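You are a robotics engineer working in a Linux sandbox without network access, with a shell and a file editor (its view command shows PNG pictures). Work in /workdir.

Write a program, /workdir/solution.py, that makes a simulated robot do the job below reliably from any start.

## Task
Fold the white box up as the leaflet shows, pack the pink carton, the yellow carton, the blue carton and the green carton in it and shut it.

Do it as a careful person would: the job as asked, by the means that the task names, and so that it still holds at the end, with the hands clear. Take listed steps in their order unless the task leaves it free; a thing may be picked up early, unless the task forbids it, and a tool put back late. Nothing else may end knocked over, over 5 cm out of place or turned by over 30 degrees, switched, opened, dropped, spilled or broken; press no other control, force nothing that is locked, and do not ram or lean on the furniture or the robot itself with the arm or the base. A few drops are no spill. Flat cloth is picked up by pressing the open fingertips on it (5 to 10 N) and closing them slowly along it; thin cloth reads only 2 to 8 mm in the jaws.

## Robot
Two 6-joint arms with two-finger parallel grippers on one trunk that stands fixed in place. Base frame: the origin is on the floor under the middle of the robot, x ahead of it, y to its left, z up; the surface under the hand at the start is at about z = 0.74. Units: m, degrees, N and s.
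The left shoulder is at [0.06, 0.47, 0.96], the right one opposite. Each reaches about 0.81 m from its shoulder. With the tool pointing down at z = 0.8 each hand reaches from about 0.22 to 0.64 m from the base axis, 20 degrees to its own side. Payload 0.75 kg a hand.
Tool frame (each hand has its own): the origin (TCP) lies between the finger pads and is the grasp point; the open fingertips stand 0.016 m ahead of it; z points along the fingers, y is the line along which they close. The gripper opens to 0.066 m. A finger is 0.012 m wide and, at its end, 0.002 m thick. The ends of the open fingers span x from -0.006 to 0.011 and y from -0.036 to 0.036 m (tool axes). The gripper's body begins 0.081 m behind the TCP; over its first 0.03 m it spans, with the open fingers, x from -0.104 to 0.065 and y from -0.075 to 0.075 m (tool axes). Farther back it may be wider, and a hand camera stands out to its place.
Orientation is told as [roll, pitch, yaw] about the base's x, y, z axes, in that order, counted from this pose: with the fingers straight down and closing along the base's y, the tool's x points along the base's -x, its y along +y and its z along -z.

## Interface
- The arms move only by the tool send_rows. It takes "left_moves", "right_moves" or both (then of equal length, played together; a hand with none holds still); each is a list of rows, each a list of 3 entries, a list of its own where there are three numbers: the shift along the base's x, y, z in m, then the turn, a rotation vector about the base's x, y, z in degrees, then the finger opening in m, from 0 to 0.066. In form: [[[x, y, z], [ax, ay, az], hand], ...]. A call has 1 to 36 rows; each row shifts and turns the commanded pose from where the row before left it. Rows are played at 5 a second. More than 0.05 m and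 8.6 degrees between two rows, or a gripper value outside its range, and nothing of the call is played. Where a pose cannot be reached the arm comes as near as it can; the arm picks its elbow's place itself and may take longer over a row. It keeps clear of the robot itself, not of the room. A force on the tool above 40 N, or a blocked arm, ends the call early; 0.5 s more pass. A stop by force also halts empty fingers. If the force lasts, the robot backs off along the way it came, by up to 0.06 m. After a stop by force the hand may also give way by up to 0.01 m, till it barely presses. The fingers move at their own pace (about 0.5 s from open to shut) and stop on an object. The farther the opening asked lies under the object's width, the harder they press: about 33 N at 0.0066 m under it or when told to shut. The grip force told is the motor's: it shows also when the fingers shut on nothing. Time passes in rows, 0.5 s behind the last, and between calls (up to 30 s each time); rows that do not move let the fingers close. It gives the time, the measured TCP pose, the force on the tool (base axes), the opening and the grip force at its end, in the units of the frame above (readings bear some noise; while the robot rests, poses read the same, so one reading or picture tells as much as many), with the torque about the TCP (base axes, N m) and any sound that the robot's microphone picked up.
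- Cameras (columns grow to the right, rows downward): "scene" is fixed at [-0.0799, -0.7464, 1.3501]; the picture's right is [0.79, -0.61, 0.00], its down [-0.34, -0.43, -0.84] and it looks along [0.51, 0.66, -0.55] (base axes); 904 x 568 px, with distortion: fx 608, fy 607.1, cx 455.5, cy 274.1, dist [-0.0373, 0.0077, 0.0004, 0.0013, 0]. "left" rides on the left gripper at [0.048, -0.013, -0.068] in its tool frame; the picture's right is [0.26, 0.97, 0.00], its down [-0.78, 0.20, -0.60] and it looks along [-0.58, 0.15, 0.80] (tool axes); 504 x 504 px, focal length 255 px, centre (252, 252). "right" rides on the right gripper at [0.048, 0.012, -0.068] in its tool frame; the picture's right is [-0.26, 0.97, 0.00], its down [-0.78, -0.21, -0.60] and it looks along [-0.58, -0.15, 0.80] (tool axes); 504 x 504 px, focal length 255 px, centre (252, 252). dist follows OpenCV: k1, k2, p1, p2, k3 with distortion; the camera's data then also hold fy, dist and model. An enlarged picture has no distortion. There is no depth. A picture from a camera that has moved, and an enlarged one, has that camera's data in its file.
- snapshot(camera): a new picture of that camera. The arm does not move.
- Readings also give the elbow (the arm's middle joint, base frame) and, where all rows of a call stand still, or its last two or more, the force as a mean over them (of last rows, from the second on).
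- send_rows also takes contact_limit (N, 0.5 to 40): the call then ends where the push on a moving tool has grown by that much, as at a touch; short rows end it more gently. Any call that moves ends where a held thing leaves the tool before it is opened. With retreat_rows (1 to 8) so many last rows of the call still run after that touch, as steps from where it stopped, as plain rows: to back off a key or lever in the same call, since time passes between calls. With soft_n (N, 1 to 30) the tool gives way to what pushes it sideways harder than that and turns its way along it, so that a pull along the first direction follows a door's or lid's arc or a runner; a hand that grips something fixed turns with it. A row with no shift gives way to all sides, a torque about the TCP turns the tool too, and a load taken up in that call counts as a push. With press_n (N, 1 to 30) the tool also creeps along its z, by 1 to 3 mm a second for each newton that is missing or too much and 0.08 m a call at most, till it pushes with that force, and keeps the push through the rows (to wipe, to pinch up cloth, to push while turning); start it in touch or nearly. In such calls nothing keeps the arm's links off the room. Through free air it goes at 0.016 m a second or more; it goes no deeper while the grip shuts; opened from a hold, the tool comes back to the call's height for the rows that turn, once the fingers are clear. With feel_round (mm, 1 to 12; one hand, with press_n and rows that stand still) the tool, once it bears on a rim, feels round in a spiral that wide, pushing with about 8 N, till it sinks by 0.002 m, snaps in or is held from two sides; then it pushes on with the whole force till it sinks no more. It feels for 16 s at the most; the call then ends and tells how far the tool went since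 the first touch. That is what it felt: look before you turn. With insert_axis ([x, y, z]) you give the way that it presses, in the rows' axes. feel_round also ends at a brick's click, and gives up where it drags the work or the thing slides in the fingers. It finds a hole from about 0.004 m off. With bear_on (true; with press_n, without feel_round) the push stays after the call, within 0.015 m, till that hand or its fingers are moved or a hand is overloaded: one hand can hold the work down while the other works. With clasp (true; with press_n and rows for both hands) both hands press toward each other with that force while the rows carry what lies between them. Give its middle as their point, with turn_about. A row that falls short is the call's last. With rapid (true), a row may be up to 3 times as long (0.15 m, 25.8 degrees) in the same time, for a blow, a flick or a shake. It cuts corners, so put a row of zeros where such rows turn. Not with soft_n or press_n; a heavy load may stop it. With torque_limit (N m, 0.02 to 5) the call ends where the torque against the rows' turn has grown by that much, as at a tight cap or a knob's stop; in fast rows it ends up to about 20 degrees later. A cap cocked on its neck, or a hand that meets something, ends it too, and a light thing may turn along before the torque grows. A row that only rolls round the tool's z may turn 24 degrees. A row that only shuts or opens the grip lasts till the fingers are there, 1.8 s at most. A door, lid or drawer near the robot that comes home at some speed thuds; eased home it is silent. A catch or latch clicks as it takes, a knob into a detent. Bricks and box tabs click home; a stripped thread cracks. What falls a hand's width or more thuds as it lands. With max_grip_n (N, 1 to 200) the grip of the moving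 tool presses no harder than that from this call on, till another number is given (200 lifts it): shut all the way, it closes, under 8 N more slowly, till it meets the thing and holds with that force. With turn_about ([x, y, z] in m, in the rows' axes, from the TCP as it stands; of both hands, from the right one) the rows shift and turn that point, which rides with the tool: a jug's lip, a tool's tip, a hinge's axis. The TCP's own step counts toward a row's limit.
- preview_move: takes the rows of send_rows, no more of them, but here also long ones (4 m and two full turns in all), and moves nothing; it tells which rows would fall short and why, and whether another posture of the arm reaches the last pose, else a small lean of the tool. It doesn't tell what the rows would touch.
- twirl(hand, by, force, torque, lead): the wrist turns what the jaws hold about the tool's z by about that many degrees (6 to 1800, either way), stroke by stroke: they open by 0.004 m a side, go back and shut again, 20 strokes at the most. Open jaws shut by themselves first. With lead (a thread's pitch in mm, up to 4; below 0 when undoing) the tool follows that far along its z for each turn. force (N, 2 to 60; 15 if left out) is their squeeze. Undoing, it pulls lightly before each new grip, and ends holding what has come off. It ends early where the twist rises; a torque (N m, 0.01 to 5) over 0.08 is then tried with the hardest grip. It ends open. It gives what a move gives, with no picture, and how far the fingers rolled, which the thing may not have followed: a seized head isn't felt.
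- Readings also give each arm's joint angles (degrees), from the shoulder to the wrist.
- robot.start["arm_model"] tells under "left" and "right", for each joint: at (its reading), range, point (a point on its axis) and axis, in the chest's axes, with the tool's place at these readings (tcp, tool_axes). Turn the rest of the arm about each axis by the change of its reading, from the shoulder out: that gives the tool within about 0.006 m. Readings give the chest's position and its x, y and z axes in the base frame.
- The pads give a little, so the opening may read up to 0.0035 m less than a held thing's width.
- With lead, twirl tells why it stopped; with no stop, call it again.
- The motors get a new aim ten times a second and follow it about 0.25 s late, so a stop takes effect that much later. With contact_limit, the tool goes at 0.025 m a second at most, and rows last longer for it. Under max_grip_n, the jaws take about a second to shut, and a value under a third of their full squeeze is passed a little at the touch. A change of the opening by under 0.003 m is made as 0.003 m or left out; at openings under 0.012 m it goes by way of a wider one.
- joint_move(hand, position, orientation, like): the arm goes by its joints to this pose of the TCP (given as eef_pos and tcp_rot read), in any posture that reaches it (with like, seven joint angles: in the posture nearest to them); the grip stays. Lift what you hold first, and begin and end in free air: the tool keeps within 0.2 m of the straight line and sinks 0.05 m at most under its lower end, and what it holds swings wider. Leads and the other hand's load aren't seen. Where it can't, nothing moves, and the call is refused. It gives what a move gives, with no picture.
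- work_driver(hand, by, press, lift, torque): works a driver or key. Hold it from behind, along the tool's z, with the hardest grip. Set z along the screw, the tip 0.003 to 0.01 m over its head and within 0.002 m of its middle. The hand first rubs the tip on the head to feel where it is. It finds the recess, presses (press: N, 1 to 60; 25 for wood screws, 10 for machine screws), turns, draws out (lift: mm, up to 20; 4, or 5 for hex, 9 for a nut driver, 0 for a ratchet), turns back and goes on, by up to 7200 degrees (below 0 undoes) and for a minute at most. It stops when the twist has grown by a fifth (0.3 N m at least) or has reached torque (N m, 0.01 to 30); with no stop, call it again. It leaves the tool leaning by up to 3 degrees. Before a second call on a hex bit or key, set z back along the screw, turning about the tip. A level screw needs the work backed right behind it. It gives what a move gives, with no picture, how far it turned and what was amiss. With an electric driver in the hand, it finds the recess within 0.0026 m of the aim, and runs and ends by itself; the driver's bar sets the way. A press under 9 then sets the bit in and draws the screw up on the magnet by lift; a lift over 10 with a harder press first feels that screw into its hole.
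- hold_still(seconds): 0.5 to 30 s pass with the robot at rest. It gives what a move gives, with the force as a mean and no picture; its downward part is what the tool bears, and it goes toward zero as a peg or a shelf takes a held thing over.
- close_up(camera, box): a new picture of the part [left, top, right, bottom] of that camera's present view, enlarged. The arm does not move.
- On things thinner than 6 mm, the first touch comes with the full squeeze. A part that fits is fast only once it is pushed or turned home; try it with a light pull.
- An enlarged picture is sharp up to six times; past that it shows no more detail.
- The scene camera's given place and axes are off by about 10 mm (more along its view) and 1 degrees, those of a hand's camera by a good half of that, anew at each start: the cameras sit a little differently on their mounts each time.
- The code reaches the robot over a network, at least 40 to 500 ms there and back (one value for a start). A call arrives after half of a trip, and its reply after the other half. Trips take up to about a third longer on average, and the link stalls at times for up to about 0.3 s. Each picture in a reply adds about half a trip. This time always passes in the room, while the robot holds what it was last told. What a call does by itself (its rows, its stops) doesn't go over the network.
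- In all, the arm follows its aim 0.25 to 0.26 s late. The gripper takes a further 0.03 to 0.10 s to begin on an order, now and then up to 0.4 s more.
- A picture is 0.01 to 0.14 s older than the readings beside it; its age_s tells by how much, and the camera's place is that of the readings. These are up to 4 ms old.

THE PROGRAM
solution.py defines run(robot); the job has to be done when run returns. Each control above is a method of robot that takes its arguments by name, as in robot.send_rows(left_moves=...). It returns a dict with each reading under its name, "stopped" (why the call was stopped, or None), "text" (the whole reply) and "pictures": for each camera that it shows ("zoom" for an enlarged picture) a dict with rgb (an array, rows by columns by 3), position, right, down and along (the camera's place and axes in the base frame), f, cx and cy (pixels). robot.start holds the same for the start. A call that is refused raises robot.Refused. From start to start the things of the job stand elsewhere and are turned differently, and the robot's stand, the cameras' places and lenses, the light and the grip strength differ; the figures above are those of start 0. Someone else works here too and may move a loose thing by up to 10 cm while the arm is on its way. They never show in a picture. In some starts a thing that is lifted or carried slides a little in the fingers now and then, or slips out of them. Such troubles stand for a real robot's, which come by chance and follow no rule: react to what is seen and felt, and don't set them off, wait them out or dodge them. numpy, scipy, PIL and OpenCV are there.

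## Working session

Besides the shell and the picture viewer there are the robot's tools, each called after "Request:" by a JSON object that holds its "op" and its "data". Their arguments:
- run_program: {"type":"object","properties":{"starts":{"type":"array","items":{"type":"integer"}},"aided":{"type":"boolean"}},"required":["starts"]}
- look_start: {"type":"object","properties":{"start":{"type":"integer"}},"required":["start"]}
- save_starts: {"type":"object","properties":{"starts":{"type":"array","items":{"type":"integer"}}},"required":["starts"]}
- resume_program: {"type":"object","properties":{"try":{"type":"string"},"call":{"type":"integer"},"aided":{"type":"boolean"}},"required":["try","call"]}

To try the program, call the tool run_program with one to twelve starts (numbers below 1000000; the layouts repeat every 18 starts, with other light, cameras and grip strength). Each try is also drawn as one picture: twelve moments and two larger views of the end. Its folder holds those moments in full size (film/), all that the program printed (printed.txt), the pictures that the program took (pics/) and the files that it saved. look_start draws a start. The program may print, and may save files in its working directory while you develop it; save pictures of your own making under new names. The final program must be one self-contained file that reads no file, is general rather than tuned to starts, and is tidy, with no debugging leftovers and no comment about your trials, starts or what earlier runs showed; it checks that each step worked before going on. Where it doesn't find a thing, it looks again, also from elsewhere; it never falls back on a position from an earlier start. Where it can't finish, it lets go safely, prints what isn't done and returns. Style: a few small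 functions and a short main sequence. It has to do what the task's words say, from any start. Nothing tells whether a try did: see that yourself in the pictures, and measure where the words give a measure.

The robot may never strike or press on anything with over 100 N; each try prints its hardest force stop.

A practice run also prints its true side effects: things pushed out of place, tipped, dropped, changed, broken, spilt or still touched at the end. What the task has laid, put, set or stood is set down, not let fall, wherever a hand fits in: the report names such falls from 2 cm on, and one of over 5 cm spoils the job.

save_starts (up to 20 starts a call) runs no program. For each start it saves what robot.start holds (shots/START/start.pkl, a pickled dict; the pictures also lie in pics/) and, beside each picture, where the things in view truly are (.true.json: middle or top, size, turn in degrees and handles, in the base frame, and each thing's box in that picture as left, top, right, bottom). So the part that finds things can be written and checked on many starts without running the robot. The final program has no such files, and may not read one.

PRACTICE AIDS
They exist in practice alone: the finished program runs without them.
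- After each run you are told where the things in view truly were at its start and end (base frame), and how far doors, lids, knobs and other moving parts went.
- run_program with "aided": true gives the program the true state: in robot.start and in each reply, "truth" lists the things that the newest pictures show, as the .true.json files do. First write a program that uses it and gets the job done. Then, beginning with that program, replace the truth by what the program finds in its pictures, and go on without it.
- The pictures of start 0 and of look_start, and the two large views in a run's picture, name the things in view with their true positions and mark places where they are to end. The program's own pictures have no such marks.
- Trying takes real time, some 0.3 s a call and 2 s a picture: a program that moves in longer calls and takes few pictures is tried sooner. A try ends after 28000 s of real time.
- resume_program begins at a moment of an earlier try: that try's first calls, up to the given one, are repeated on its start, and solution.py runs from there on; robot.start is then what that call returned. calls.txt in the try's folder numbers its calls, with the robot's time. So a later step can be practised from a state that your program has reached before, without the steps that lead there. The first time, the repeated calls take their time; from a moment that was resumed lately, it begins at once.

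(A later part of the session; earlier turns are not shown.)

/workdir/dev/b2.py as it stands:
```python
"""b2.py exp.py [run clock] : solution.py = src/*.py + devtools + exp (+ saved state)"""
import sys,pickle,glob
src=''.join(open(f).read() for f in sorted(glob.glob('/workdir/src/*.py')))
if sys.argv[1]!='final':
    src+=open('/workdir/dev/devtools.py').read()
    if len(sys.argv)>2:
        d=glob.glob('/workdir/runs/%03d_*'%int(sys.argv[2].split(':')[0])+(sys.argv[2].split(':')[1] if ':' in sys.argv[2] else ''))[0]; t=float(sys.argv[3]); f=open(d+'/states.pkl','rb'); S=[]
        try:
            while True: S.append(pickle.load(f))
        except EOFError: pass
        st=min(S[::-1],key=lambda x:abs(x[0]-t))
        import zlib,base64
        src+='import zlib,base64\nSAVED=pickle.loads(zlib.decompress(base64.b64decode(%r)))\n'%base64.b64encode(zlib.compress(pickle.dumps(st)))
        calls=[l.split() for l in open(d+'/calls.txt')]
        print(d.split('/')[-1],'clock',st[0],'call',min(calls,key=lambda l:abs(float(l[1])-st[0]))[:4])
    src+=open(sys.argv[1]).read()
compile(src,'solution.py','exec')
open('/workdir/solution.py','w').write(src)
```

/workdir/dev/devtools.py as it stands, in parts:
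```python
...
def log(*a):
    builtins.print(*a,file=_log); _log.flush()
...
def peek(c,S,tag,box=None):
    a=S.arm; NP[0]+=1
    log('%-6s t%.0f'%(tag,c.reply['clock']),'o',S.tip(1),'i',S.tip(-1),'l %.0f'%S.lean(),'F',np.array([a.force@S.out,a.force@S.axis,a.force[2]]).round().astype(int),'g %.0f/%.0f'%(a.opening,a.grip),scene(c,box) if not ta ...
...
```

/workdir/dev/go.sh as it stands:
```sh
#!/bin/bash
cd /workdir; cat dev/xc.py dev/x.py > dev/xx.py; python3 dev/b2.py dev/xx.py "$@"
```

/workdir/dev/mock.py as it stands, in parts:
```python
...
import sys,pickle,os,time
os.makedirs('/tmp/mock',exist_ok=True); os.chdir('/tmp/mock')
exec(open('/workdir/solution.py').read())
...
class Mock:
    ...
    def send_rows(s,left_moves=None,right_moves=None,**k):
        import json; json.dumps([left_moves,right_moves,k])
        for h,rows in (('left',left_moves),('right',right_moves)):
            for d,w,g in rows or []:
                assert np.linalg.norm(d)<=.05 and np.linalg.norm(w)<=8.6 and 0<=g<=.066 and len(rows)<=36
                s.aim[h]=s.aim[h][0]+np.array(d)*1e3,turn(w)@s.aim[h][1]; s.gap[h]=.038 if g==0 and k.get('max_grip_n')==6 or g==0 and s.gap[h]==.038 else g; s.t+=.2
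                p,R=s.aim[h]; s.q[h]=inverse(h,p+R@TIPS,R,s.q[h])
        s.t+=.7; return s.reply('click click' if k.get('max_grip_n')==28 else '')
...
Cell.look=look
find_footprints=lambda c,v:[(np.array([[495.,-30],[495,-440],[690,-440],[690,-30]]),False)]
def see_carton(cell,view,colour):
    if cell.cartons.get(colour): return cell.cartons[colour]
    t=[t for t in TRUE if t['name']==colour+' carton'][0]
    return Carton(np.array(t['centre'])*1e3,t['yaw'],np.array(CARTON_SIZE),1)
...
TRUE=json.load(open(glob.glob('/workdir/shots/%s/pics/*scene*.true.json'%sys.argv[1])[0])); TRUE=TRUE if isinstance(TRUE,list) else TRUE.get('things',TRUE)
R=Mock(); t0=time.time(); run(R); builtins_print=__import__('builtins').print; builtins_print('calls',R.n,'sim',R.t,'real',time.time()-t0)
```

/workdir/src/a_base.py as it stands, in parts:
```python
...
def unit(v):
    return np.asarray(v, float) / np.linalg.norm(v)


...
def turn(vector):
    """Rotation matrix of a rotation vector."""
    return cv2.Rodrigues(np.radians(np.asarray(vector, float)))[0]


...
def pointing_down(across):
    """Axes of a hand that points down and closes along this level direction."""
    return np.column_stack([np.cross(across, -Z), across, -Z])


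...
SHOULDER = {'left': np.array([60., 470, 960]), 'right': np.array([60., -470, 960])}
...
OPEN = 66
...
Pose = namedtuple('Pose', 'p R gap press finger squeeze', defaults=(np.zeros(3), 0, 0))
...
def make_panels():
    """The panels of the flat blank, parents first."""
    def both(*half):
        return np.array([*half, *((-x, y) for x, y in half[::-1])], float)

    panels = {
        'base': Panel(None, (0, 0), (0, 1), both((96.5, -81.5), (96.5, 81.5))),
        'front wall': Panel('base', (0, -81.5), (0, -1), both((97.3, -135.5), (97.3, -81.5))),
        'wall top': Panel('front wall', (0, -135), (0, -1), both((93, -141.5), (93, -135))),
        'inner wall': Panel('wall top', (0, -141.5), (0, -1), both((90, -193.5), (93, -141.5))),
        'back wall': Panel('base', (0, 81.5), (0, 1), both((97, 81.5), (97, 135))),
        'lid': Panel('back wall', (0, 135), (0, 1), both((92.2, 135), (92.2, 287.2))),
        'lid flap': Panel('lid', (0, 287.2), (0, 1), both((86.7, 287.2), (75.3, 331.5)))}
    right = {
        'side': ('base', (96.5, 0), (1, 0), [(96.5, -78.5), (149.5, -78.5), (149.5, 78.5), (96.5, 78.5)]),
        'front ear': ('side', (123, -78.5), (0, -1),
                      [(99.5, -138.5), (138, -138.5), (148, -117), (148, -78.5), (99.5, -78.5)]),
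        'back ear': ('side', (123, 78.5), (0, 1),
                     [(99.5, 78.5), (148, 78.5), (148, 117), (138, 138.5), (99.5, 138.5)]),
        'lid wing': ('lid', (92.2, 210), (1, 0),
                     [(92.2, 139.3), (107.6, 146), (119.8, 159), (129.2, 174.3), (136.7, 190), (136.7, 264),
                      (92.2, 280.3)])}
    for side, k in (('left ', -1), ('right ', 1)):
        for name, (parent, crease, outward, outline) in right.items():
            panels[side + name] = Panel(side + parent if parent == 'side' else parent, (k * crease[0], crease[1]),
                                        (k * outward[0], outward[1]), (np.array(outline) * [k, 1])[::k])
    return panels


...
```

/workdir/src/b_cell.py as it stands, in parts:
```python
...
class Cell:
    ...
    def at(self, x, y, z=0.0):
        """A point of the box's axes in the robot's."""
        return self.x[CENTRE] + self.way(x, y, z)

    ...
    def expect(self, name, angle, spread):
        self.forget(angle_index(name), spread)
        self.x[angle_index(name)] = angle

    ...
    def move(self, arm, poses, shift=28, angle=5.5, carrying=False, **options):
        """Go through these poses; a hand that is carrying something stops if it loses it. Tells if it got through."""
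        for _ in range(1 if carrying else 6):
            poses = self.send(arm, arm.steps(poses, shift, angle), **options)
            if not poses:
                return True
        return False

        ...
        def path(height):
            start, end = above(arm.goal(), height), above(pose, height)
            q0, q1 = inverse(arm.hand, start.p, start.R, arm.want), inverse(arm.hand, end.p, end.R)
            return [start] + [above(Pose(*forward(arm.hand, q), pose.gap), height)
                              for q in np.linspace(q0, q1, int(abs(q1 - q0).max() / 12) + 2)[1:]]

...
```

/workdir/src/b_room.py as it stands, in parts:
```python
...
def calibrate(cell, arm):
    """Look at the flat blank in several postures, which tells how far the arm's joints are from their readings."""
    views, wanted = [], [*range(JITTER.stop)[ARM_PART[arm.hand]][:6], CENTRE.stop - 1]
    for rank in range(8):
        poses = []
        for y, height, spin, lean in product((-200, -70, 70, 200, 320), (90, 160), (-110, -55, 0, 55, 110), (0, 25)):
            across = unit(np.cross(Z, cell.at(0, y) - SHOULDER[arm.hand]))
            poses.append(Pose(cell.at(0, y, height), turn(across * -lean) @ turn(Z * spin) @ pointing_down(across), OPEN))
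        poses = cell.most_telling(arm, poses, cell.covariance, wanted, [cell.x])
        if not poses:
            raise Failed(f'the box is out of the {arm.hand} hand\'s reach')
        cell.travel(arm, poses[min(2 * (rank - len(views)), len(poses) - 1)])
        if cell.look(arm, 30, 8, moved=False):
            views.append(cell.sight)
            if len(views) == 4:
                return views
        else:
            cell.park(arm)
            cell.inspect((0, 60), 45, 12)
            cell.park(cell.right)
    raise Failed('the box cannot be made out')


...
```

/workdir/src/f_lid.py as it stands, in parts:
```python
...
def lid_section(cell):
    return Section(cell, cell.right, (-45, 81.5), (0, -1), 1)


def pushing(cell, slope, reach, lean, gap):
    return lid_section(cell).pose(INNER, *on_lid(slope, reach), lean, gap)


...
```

```bash
cd /workdir && export OMP_NUM_THREADS=1 OPENBLAS_NUM_THREADS=1 && python3 - <<'E'
import sys; sys.path.insert(0,'dev'); from sub import *
sub('dev/mock.py',"os.makedirs('/tmp/mock',exist_ok=True); os.chdir('/tmp/mock')","D='/tmp/mock/'+sys.argv[1]; os.makedirs(D,exist_ok=True); os.chdir(D)",
"""find_footprints=lambda c,v:[(np.array([[495.,-30],[495,-440],[690,-440],[690,-30]]),False)]""",
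"""FOOT=[640,500,545,610,600,650,570,488,600,490,492,510,595,585,505,550,660,600][int(sys.argv[1])]
def find_footprints(c,v):
    y=c.x[19]-60; ca=[t for t in TRUE if 'carton' in t['name']]; b=[t for t in TRUE if 'board' in t['name']]
    m=np.array(b[0]['centre'])*1e3 if b else np.mean([t['centre'] for t in ca],0)*1e3; R=turn(Z*(b or ca)[0]['yaw'])
    return [(np.array([[FOOT-8.,y+210],[FOOT+8,y-210],[700,y-210],[700,y+210]]),False),(np.array([(m+R@(i*80,j*150,0))[:2] for i,j in((-1,-1),(1,-1),(1,1),(-1,1))]),True)]
save=lambda c:0""",
"""    t=[t for t in TRUE if t['name']==colour+' carton'][0]""","""    t=([t for t in TRUE if t['name']==colour+' carton']+[t for t in TRUE if 'carton' in t['name']])[0]""",
"s.gap[h]=.038 if g==0 and k.get('max_grip_n')==6 or g==0 and s.gap[h]==.038 else g;","s.gap[h]=.038 if g==0 and k.get('max_grip_n')==6 or g==0 and s.gap[h]==.038 else max(g,.002);")
E
dev/go.sh; time (seq 0 17 | xargs -P2 -I{} sh -c 'python3 dev/mock.py {} > /tmp/mock{}.out 2>&1'); for s in $(seq 0 17); do echo "== $s $(tail -2 /tmp/mock$s.out | tr '\n' ' ' | cut -c1-100)"; grep -E "SLIDE|TIGHT|FOLD|RAISE|LOCK|PACK|SHUT|NUDGE" /tmp/mock/$s/log.txt | sed -E 's/ t[0-9]+//; s/FOLD_(FLAP|EAR) //; s/SLIDE_BOX.*-> //; s/left /l/; s/right /r/; s/(RAISE|LOCK)_FRONT_WALL/\1/; s/PACK .*/P/; s/ +/ /g; s/\. /,/g; s/\.\]/]/; s/lid wing/w/; s/front ear/fe/; s/back ear/be/;s/inner wall/iw/; s/NUDGE.*/NUDGE/' | tr '\n' ' '; echo; done
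```

```text
== 0 calls 340 sim 784.0000000000312 real 47.59020113945007 
lside rside lfe [ 370,-210,156]  rfe [ 350,-170,164]  lbe rbe [ 410,-150,172]  iw [ 350,-180,172]  RAISE  [ 350,-110,188]  LOCK  [380,-60,188]  lw rw lid flap P [360,-40,188]  P P P SHUT_LID  [ 370,-130,172]  
== 1 calls 351 sim 821.7000000000374 real 53.557416915893555 
NUDGE lside rside [ 390,-180,172]  lfe [ 340,-190,172]  rfe [ 350,-170,164]  lbe rbe [ 380,-170,180]  iw RAISE  [ 310,-140,188]  LOCK  [ 320,-100,188]  lw rw [ 330,-100,196]  lid flap P [340,-60,196]  P P P SHUT_LID  [ 330,-110,180]  
== 2 calls 340 sim 805.0000000000358 real 51.09543776512146 
lside rside [ 400,-120,172]  lfe [ 340,-190,172]  rfe [ 380,-170,172]  lbe rbe iw [ 350,-180,172]  RAISE  [ 320,-130,188]  LOCK  [ 330,-100,196]  lw rw lid flap P [340,-60,196]  P P P SHUT_LID  [ 330,-110,180]  
== 3 calls 331 sim 782.5000000000313 real 46.658923387527466 
lside rside lfe [ 340,-190,172]  rfe [ 370,-170,172]  lbe rbe [ 390,-170,180]  iw RAISE  [350,-90,180]  LOCK  [350,-50,180]  lw rw [360,-50,188]  lid flap P P P P SHUT_LID  [ 330,-110,180]  
== 4 calls 341 sim 795.9000000000332 real 48.82096314430237 
lside rside lfe [ 330,-200,172]  rfe [ 390,-170,172]  lbe rbe iw [ 340,-200,172]  RAISE  [ 310,-140,188]  LOCK  [ 310,-100,180]  lw rw [ 330,-100,196]  lid flap P [330,-70,188]  P P P SHUT_LID  [ 330,-110,180]  
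== 5 calls 346 sim 792.0000000000323 real 45.138437271118164 
rside [ 410,-260,61.1]  [ 410,-260,101.1]  [ 400,-260,141.1]  lside lfe [ 360,-230,156]  rfe [ 410,-170,196]  lbe rbe iw RAISE  [ 360,-120,196]  LOCK  [410,-60,196]   TIGHT 0 3 7 lw rw lid flap P [370,-40,196]  P P P SHUT_LID  [ 370,-130,172]  
== 6 calls 339 sim 793.7000000000332 real 47.96743679046631 
lside rside lfe [ 360,-230,156]  rfe [ 340,-190,164]  lbe rbe [ 420,-160,172]  iw [ 350,-180,172]  RAISE  [ 320,-150,196]  LOCK  [ 330,-110,196]  lw rw lid flap P [330,-60,188]  P P P SHUT_LID  [ 330,-110,180]  
== 7 calls 345 sim 789.9000000000315 real 48.83615517616272 
NUDGE lside rside [ 370,-140,164]  lfe [ 340,-220,164]  rfe [ 370,-170,172]  lbe rbe [ 370,-170,180]  iw RAISE  [ 310,-120,180]  LOCK  [330,-80,180]  lw rw [330,-80,196]  lid flap P P P P SHUT_LID  [ 330,-110,180]  
== 8 calls 327 sim 764.300000000028 real 45.954094886779785 
lside rside lfe [ 330,-220,172]  rfe [ 380,-190,172]  lbe rbe iw RAISE  [ 320,-160,196]  LOCK  [ 330,-120,196]   TIGHT 0 2 3 lw rw lid flap P [320,-80,188]  P P P SHUT_LID  [ 330,-110,180]  
== 9 calls 344 sim 832.0000000000404 real 47.49529147148132 
NUDGE lside rside [ 380,-120,172]  lfe [ 330,-180,172]  rfe [ 370,-170,172]  lbe rbe [ 370,-170,180]  iw RAISE  [ 320,-110,180]  LOCK  [340,-50,180]  lw rw [360,-50,188]  lid flap P P P P SHUT_LID  [ 330,-110,180]  
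== 10 calls 335 sim 789.1000000000322 real 46.71574664115906 
NUDGE lside rside [370,-90,164]  lfe [ 340,-180,164]  rfe lbe rbe [ 380,-190,180]  iw RAISE  [ 310,-120,180]  LOCK  [340,-60,180]  lw rw [360,-60,188]  lid flap P P P P SHUT_LID  [ 330,-110,180]  
== 11 calls 349 sim 814.100000000036 real 50.06356859207153 
NUDGE lside rside [ 390,-140,172]  lfe [ 340,-200,172]  rfe [ 350,-170,164]  lbe rbe [ 380,-180,180]  iw RAISE  [ 320,-130,188]  LOCK  [ 320,-100,188]  lw rw [ 330,-100,196]  lid flap P [340,-60,196]  P P P SHUT_LID  [ 330,-110,180]  
== 12 calls 322 sim 772.2000000000289 real 49.01232314109802 
lside rside lfe rfe lbe rbe iw RAISE  [ 310,-170,196]  LOCK  [ 330,-130,204]   TIGHT 0 -6 -2 lw [ 330,-130,172]  rw [ 360,-130,188]  lid flap P [310,-90,180]   TIGHT 0 1 37 P  TIGHT 0 1 37 P  TIGHT 0 1 37 P  TIGHT 0 1 37 SHUT_LID  
== 13 calls 333 sim 783.900000000031 real 46.26657271385193 
lside rside [ 410,-220,180]  lfe [ 360,-220,180]  rfe [ 390,-220,180]  lbe rbe iw RAISE  [ 310,-120,180]  LOCK  [340,-50,180]  lw rw [360,-50,188]  lid flap P P P P SHUT_LID  [ 340,-120,180]  
== 14 calls 353 sim 839.9000000000409 real 52.06823182106018 
NUDGE lside rside [ 370,-200,164]  lfe rfe [ 360,-200,172]  lbe rbe [ 380,-190,180]  iw RAISE  [ 320,-170,196]   TIGHT 0 3 16 LOCK  [ 320,-120,196]   TIGHT 0 3 4 lw [ 320,-100,180]  rw [ 330,-100,196]  lid flap P [310,-70,180]  P P P SHUT_LID  [ 330,-110,180]  
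== 15 calls 347 sim 831.9000000000401 real 49.89858889579773 
lside [ 360,-170,188] drag rside [ 400,-150,172]  lfe [ 340,-190,172]  rfe [ 370,-170,172]  lbe rbe [ 390,-180,180]  iw RAISE  [ 320,-130,188]  LOCK  [340,-90,188]  lw rw lid flap P [330,-60,188]  P P P SHUT_LID  [ 330,-110,180]  
== 16 Not done: the box is out of the left hand's reach. calls 9 sim 20.69999999999997 real 7.856677055358

== 17 calls 339 sim 786.9000000000316 real 44.78610706329346 
lside rside lfe [ 350,-190,164]  rfe lbe rbe [ 400,-170,180]  iw [ 390,-170,188]  RAISE  [ 350,-110,188]  LOCK  [360,-60,180]  lw rw [370,-60,188]  lid flap P [360,-40,188]  P P P SHUT_LID  [ 370,-130,172]  
real	7m19.268s
user	13m0.942s
sys	0m26.479s
```

```bash
cd /workdir && export OMP_NUM_THREADS=1 OPENBLAS_NUM_THREADS=1 && python3 - <<'E'
import sys; sys.path.insert(0,'dev'); from sub import *
sub('src/b_room.py',
"""            across = unit(np.cross(Z, cell.at(0, y) - SHOULDER[arm.hand]))
            poses.append(Pose(cell.at(0, y, height), turn(across * -lean) @ turn(Z * spin) @ pointing_down(across), OPEN))
""","""            out = (cell.at(0, y) - SHOULDER[arm.hand]) * [1, 1, 0]
            across, too_far = unit(np.cross(Z, out)), max(0, np.linalg.norm(out) - 550 - 3.6 * lean)
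            R = turn(across * -lean) @ turn(Z * spin) @ pointing_down(across)
            if too_far < 130:
                poses.append(Pose(cell.at(0, y, height) - unit(out) * too_far, R, OPEN))
""")
E
cat > dev/x.py <<'E'
_tuck=tuck_flap; NT=[0]
def tuck_flap(cell):
    NT[0]+=1
    t=[t for t in cell.robot.start.get('truth',[]) if t['name']=='white box']
    if NT[0]>1 or not t or round(t[0]['yaw']) not in (-177,158): return _tuck(cell)
    arm=cell.right; cell.expect('lid',45,15); log('SABOTAGE')
    cell.move(arm, [pushing(cell, slope, 110, -55, 0) for slope in (90, 75, 60, 45)], shift=12)
    cell.move(arm, [pushing(cell, slope, 100, -15, 0) for slope in (30,20,14)], shift=5)
    peek(cell, lid_section(cell), 'sab')
E
dev/go.sh; python3 dev/mock.py 16 | tail -2; grep -E "SLIDE|TIGHT|SAB" /tmp/mock/16/log.txt
```

```text
calls 342 sim 807.4000000000365 real 45.401214361190796
SLIDE_BOX t122 [ 460.6 -233.8  161.5] -> [ 380. -240.  164.] 
SLIDE_BOX t174 [ 380. -240.  164.] -> [ 370. -200.  172.] 
SLIDE_BOX t256 [ 370. -200.  172.] -> [ 390. -200.  180.] 
SLIDE_BOX t348 [ 390. -200.  180.] -> [ 350. -130.  196.] 
SLIDE_BOX t399 [ 350. -130.  196.] -> [420. -70. 204.] 
   TIGHT 0 -0 6
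SLIDE_BOX t458 [420. -70. 204.] -> [420. -70. 188.] 
SLIDE_BOX t591 [420. -70. 188.] -> [360. -50. 196.] 
SLIDE_BOX t711 [360. -50. 196.] -> [ 380. -160.  172.] 
```

Request:
{"op": "run_program", "data": {"starts": [16,5,9,15], "aided": true}}

```text
start 16: the program ran to its end; ended at 1627 s after 800 calls; force stops 3, the hardest at 48 N; side effects: none; picture: runs/080_start16/film.png
truly, at the start (base frame, m): white box middle [0.451, -0.238, 0.741], turned 158.0 degrees; pink carton middle [0.585, 0.193, 0.76], turned 113.0 degrees; white box inside top [0.451, -0.239, 0.743], turned 158.0 degrees; yellow carton middle [0.505, 0.219, 0.76], turned 103.0 degrees; blue carton middle [0.457, 0.149, 0.76], turned 106.0 degrees; green carton middle [0.376, 0.174, 0.76], turned 116.0 degrees; white box right front ear middle [0.377, -0.092, 0.741], turned to -0.0 degrees (shut 90.0, open 0.0); white box right side middle [0.337, -0.192, 0.741], turned to 0.0 degrees (shut 90.0, open 0.0); order board middle [0.49, 0.187, 0.744], turned 109.0 degrees; white box front wall middle [0.492, -0.137, 0.741], turned to -0.0 degrees (shut 90.0, open 0.0); white box right back ear middle [0.297, -0.292, 0.741], turned to 0.0 degrees (shut 90.0, open 0.0); white box wall top middle [0.503, -0.109, 0.741], turned to -0.0 degrees (shut 90.0, open 0.0); white box inner wall middle [0.514, -0.082, 0.741], turned to -0.0 degrees (shut 90.0, open 0.0); white box back wall middle [0.411, -0.338, 0.741], turned to -0.0 degrees (shut 90.0, open 0.0); white box right lid wing middle [0.267, -0.395, 0.741], turned to 0.0 degrees (shut 90.0, open 0.0); white box left front ear middle [0.605, -0.184, 0.741], turned to -0.0 degrees (shut 90.0, open 0.0)
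truly, at the end (base frame, m): white box middle [0.346, -0.106, 0.741], turned 176.0 degrees; pink carton middle [0.397, -0.124, 0.754], turned 89.0 degrees; white box inside top [0.346, -0.108, 0.743], turned 176.0 degrees; yellow carton middle [0.3, -0.117, 0.754], turned -97.0 degrees; blue carton middle [0.396, -0.067, 0.754], turned -91.0 degrees; green carton middle [0.311, -0.061, 0.754], turned -97.0 degrees; white box lid middle [0.339, -0.218, 0.851], turned to 59.2 degrees (shut 90.0, open 0.0); white box lid flap middle [0.341, -0.186, 0.929], turned to 74.2 degrees (shut 90.0, open 0.0); white box back wall middle [0.34, -0.208, 0.758], turned to 38.6 degrees (shut 90.0, open 0.0); white box right back ear middle [0.275, -0.18, 0.767], turned to 90.0 degrees (shut 90.0, open 0.0); order board middle [0.49, 0.187, 0.744], turned 109.0 degrees; white box left back ear middle [0.408, -0.189, 0.767], turned to 88.0 degrees (shut 90.0, open 0.0); white box wall top middle [0.351, -0.027, 0.795], turned to 80.0 degrees (shut 90.0, open 0.0); white box right side middle [0.25, -0.1, 0.768], turned to 91.4 degrees (shut 90.0, open 0.0); white box front wall middle [0.351, -0.024, 0.768], turned to 89.6 degrees (shut 90.0, open 0.0); white box left side middle [0.442, -0.112, 0.768], turned to 91.4 degrees (shut 90.0, open 0.0)
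truly, parts that move: white box right front ear turns from 90 (shut) to 0 (open) degrees: -0 at the start, -8.5 to 153.9 on the way, 89.6 at the end; white box right side turns from 90 (shut) to 0 (open) degrees: 0 at the start, 0 to 138.7 on the way, 91.4 at the end; white box front wall turns from 90 (shut) to 0 (open) degrees: -0 at the start, -3.2 to 90.6 on the way, 89.6 at the end; white box right back ear turns from 90 (shut) to 0 (open) degrees: 0 at the start, -8.5 to 156.5 on the way, 90 at the end; white box wall top turns from 90 (shut) to 0 (open) degrees: -0 at the start, -5.2 to 82.6 on the way, 80 at the end; white box inner wall turns from 90 (shut) to 0 (open) degrees: -0 at the start, -0 to 121.8 on the way, 99.1 at the end; white box back wall turns from 90 (shut) to 0 (open) degrees: -0 at the start, -1.4 to 90.5 on the way, 38.6 at the end; white box right lid wing turns from 90 (shut) to 0 (open) degrees: 0 at the start, 0 to 172 on the way, 103.3 at the end
Trying again: the right hand cannot get where it is needed.
Trying again: the right hand cannot get where it is needed.
Trying again: the right hand cannot get where it is needed.
The lid is not seen to be shut.
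Not done: the lid is not shut.

start 5: the program ran to its end; ended at 1369 s after 679 calls; force stops 0; side effects: none; picture: runs/080_start5/film.png
truly, at the start (base frame, m): white box middle [0.459, -0.268, 0.741], turned 19.0 degrees; pink carton middle [0.532, 0.088, 0.76], turned -11.0 degrees; white box inside top [0.458, -0.266, 0.743], turned 19.0 degrees; yellow carton middle [0.597, 0.141, 0.76], turned -21.0 degrees; green carton middle [0.632, 0.273, 0.76], turned -8.0 degrees; white box back wall middle [0.423, -0.166, 0.741], turned to -0.0 degrees (shut 90.0, open 0.0); white box left back ear middle [0.307, -0.207, 0.741], turned to 0.0 degrees (shut 90.0, open 0.0); white box lid middle [0.389, -0.069, 0.741], turned to 0.0 degrees (shut 90.0, open 0.0); white box left lid wing middle [0.281, -0.103, 0.741], turned to 0.0 degrees (shut 90.0, open 0.0); white box left side middle [0.343, -0.309, 0.741], turned to 0.0 degrees (shut 90.0, open 0.0); white box right back ear middle [0.539, -0.126, 0.741], turned to 0.0 degrees (shut 90.0, open 0.0); white box right lid wing middle [0.494, -0.028, 0.741], turned to 0.0 degrees (shut 90.0, open 0.0); white box right side middle [0.575, -0.227, 0.741], turned to 0.0 degrees (shut 90.0, open 0.0); white box lid flap middle [0.356, 0.024, 0.741], turned to 0.0 degrees (shut 90.0, open 0.0); white box front wall middle [0.495, -0.37, 0.741], turned to -0.0 degrees (shut 90.0, open 0.0); white box left front ear middle [0.379, -0.41, 0.741], turned to -0.0 degrees (shut 90.0, open 0.0)
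truly, at the end (base frame, m): white box middle [0.382, -0.139, 0.741], turned 173.0 degrees; pink carton middle [0.415, -0.18, 0.754], turned -98.0 degrees; white box inside top [0.382, -0.141, 0.743], turned 173.0 degrees; yellow carton middle [0.337, -0.17, 0.754], turned -97.0 degrees; blue carton middle [0.425, -0.116, 0.754], turned -98.0 degrees; green carton middle [0.346, -0.103, 0.754], turned -99.0 degrees; white box back wall middle [0.372, -0.221, 0.768], turned to 87.7 degrees (shut 90.0, open 0.0); white box right back ear middle [0.305, -0.209, 0.768], turned to 89.5 degrees (shut 90.0, open 0.0); white box left back ear middle [0.439, -0.226, 0.768], turned to 89.5 degrees (shut 90.0, open 0.0); white box lid middle [0.381, -0.146, 0.792], turned to 93.9 degrees (shut 90.0, open 0.0); white box right side middle [0.286, -0.127, 0.768], turned to 89.6 degrees (shut 90.0, open 0.0); white box left side middle [0.478, -0.152, 0.768], turned to 89.6 degrees (shut 90.0, open 0.0); order board middle [0.58, 0.171, 0.744], turned -15.0 degrees; white box wall top middle [0.392, -0.062, 0.795], turned to 87.8 degrees (shut 90.0, open 0.0); white box front wall middle [0.392, -0.058, 0.768], turned to 89.5 degrees (shut 90.0, open 0.0)
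truly, parts that move: white box back wall turns from 90 (shut) to 0 (open) degrees: -0 at the start, -0.7 to 90.5 on the way, 87.7 at the end; white box left back ear turns from 90 (shut) to 0 (open) degrees: 0 at the start, -11.4 to 151.7 on the way, 89.5 at the end; white box lid turns from 90 (shut) to 0 (open) degrees: 0 at the start, -0.6 to 93.9 on the way, 93.9 at the end; white box left lid wing turns from 90 (shut) to 0 (open) degrees: 0 at the start, 0 to 161.7 on the way, 92.2 at the end; white box left side turns from 90 (shut) to 0 (open) degrees: 0 at the start, 0 to 140.1 on the way, 89.6 at the end; white box right back ear turns from 90 (shut) to 0 (open) degrees: 0 at the start, -6 to 155.7 on the way, 89.5 at the end; white box right lid wing turns from 90 (shut) to 0 (open) degrees: 0 at the start, 0 to 172 on the way, 98.1 at the end; white box right side turns from 90 (shut) to 0 (open) degrees: 0 at the start, 0 to 137.6 on the way, 89.6 at the end
Trying again: the right hand cannot get where it is needed.
Trying again: the right hand cannot get where it is needed.
Trying again: the yellow carton is not to be seen.

start 9: the program ran to its end; ended at 1370 s after 705 calls; force stops 0; side effects: none; picture: runs/080_start9/film.png
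truly, at the start (base frame, m): white box middle [0.271, -0.126, 0.741], turned 163.0 degrees; pink carton middle [0.518, 0.299, 0.76], turned 118.0 degrees; white box inside top [0.27, -0.127, 0.743], turned 163.0 degrees; yellow carton middle [0.435, 0.316, 0.76], turned 108.0 degrees; blue carton middle [0.394, 0.243, 0.76], turned 111.0 degrees; green carton middle [0.311, 0.261, 0.76], turned 121.0 degrees; order board middle [0.423, 0.284, 0.744], turned 114.0 degrees; white box front wall middle [0.302, -0.022, 0.741], turned to -0.0 degrees (shut 90.0, open 0.0); white box wall top middle [0.31, 0.007, 0.741], turned to -0.0 degrees (shut 90.0, open 0.0); white box inner wall middle [0.319, 0.035, 0.741], turned to -0.0 degrees (shut 90.0, open 0.0); white box right front ear middle [0.184, 0.013, 0.741], turned to -0.0 degrees (shut 90.0, open 0.0); white box left front ear middle [0.419, -0.058, 0.741], turned to -0.0 degrees (shut 90.0, open 0.0); white box right side middle [0.153, -0.09, 0.741], turned to -0.0 degrees (shut 90.0, open 0.0); white box left side middle [0.388, -0.161, 0.741], turned to 0.0 degrees (shut 90.0, open 0.0); white box back wall middle [0.239, -0.229, 0.741], turned to -0.0 degrees (shut 90.0, open 0.0); white box left back ear middle [0.357, -0.264, 0.741], turned to 0.0 degrees (shut 90.0, open 0.0)
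truly, at the end (base frame, m): order board middle [0.423, 0.284, 0.744], turned 114.0 degrees; white box back wall middle [0.332, -0.192, 0.768], turned to 87.7 degrees (shut 90.0, open 0.0); white box lid middle [0.33, -0.116, 0.792], turned to 93.8 degrees (shut 90.0, open 0.0); white box right lid wing middle [0.24, -0.116, 0.772], turned to 94.0 degrees (shut 90.0, open 0.0); white box wall top middle [0.329, -0.031, 0.795], turned to 86.8 degrees (shut 90.0, open 0.0); white box right side middle [0.234, -0.112, 0.768], turned to 89.5 degrees (shut 90.0, open 0.0); white box front wall middle [0.328, -0.028, 0.768], turned to 89.5 degrees (shut 90.0, open 0.0); white box left lid wing middle [0.42, -0.112, 0.772], turned to 96.5 degrees (shut 90.0, open 0.0); white box inner wall middle [0.329, -0.035, 0.769], turned to 92.5 degrees (shut 90.0, open 0.0); box leaflet middle [0.622, -0.22, 0.873], turned -85.0 degrees; white box left side middle [0.427, -0.107, 0.768], turned to 89.5 degrees (shut 90.0, open 0.0); orange t-shirt middle [0.573, -0.702, 0.776], its own corners (two of the hem, then the upper outer ends) [[0.577, -0.781, 0.745], [0.569, -0.709, 0.745], [0.671, -0.653, 0.745], [0.496, -0.757, 0.745]], the middle of its top edge [0.595, -0.618, 0.749], 21% lying open; shirt basket middle [0.582, -0.705, 0.775], turned 0.0 degrees
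truly, parts that move: white box front wall turns from 90 (shut) to 0 (open) degrees: -0 at the start, -2 to 91.2 on the way, 89.5 at the end; white box wall top turns from 90 (shut) to 0 (open) degrees: -0 at the start, -0.1 to 87.1 on the way, 86.8 at the end; white box inner wall turns from 90 (shut) to 0 (open) degrees: -0 at the start, -0 to 121.9 on the way, 92.5 at the end; white box right front ear turns from 90 (shut) to 0 (open) degrees: -0 at the start, -5.6 to 153.6 on the way, 89.6 at the end; white box left front ear turns from 90 (shut) to 0 (open) degrees: -0 at the start, -7.1 to 153.2 on the way, 90.6 at the end; white box right side turns from 90 (shut) to 0 (open) degrees: -0 at the start, -0 to 137.4 on the way, 89.5 at the end; white box left side turns from 90 (shut) to 0 (open) degrees: 0 at the start, 0 to 138.1 on the way, 89.5 at the end; white box back wall turns from 90 (shut) to 0 (open) degrees: -0 at the start, -1.4 to 90 on the way, 87.7 at the end

start 15: the program ran to its end; ended at 1404 s after 689 calls; force stops 1, the hardest at 56 N; side effects: none; picture: runs/080_start15/film.png
truly, at the start (base frame, m): white box middle [0.394, -0.181, 0.741], turned -177.0 degrees; pink carton middle [0.581, 0.222, 0.76], turned 115.0 degrees; white box inside top [0.394, -0.183, 0.743], turned -177.0 degrees; yellow carton middle [0.499, 0.244, 0.76], turned 105.0 degrees; blue carton middle [0.454, 0.173, 0.76], turned 108.0 degrees; green carton middle [0.372, 0.195, 0.76], turned 118.0 degrees; order board middle [0.486, 0.212, 0.744], turned 111.0 degrees; white box inner wall middle [0.385, -0.014, 0.741], turned to -0.0 degrees (shut 90.0, open 0.0); white box right front ear middle [0.266, -0.08, 0.741],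 turned to -0.0 degrees (shut 90.0, open 0.0); white box wall top middle [0.387, -0.043, 0.741], turned to -0.0 degrees (shut 90.0, open 0.0); white box front wall middle [0.388, -0.073, 0.741], turned to -0.0 degrees (shut 90.0, open 0.0); white box right side middle [0.271, -0.187, 0.741], turned to 0.0 degrees (shut 90.0, open 0.0); white box right back ear middle [0.277, -0.294, 0.741], turned to 0.0 degrees (shut 90.0, open 0.0); white box left front ear middle [0.511, -0.067, 0.741], turned to -0.0 degrees (shut 90.0, open 0.0); white box back wall middle [0.399, -0.289, 0.741], turned to -0.0 degrees (shut 90.0, open 0.0); white box left side middle [0.517, -0.175, 0.741], turned to 0.0 degrees (shut 90.0, open 0.0)
truly, at the end (base frame, m): white box middle [0.332, -0.139, 0.741], turned -178.0 degrees; pink carton middle [0.373, -0.171, 0.754], turned 91.0 degrees; white box inside top [0.332, -0.141, 0.743], turned -178.0 degrees; yellow carton middle [0.291, -0.174, 0.754], turned -88.0 degrees; blue carton middle [0.372, -0.11, 0.754], turned -87.0 degrees; green carton middle [0.29, -0.11, 0.754], turned -87.0 degrees; white box back wall middle [0.334, -0.222, 0.768], turned to 87.4 degrees (shut 90.0, open 0.0); white box right back ear middle [0.268, -0.219, 0.767], turned to 89.5 degrees (shut 90.0, open 0.0); order board middle [0.486, 0.212, 0.744], turned 111.0 degrees; white box left back ear middle [0.401, -0.216, 0.768], turned to 89.5 degrees (shut 90.0, open 0.0); white box lid middle [0.332, -0.147, 0.8], turned to 88.8 degrees (shut 90.0, open 0.0); white box right lid wing middle [0.244, -0.144, 0.78], turned to 99.1 degrees (shut 90.0, open 0.0); white box right side middle [0.236, -0.142, 0.768], turned to 91.4 degrees (shut 90.0, open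 0.0); white box left side middle [0.428, -0.136, 0.768], turned to 90.8 degrees (shut 90.0, open 0.0); white box wall top middle [0.33, -0.061, 0.795], turned to 82.9 degrees (shut 90.0, open 0.0); white box front wall middle [0.33, -0.057, 0.768], turned to 89.5 degrees (shut 90.0, open 0.0)
truly, parts that move: white box inner wall turns from 90 (shut) to 0 (open) degrees: -0 at the start, -0 to 121.9 on the way, 96.3 at the end; white box right front ear turns from 90 (shut) to 0 (open) degrees: -0 at the start, -12.1 to 153.5 on the way, 89.6 at the end; white box wall top turns from 90 (shut) to 0 (open) degrees: -0 at the start, -0.1 to 83.4 on the way, 82.9 at the end; white box front wall turns from 90 (shut) to 0 (open) degrees: -0 at the start, -2.5 to 90.6 on the way, 89.5 at the end; white box right side turns from 90 (shut) to 0 (open) degrees: 0 at the start, 0 to 140.5 on the way, 91.4 at the end; white box right back ear turns from 90 (shut) to 0 (open) degrees: 0 at the start, -12.1 to 156.6 on the way, 89.5 at the end; white box left front ear turns from 90 (shut) to 0 (open) degrees: -0 at the start, -4.7 to 148.1 on the way, 89.6 at the end; white box back wall turns from 90 (shut) to 0 (open) degrees: -0 at the start, -1.4 to 90.5 on the way, 87.4 at the end
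The lid is not seen to be shut.
Trying again: the right hand cannot get where it is needed.
```

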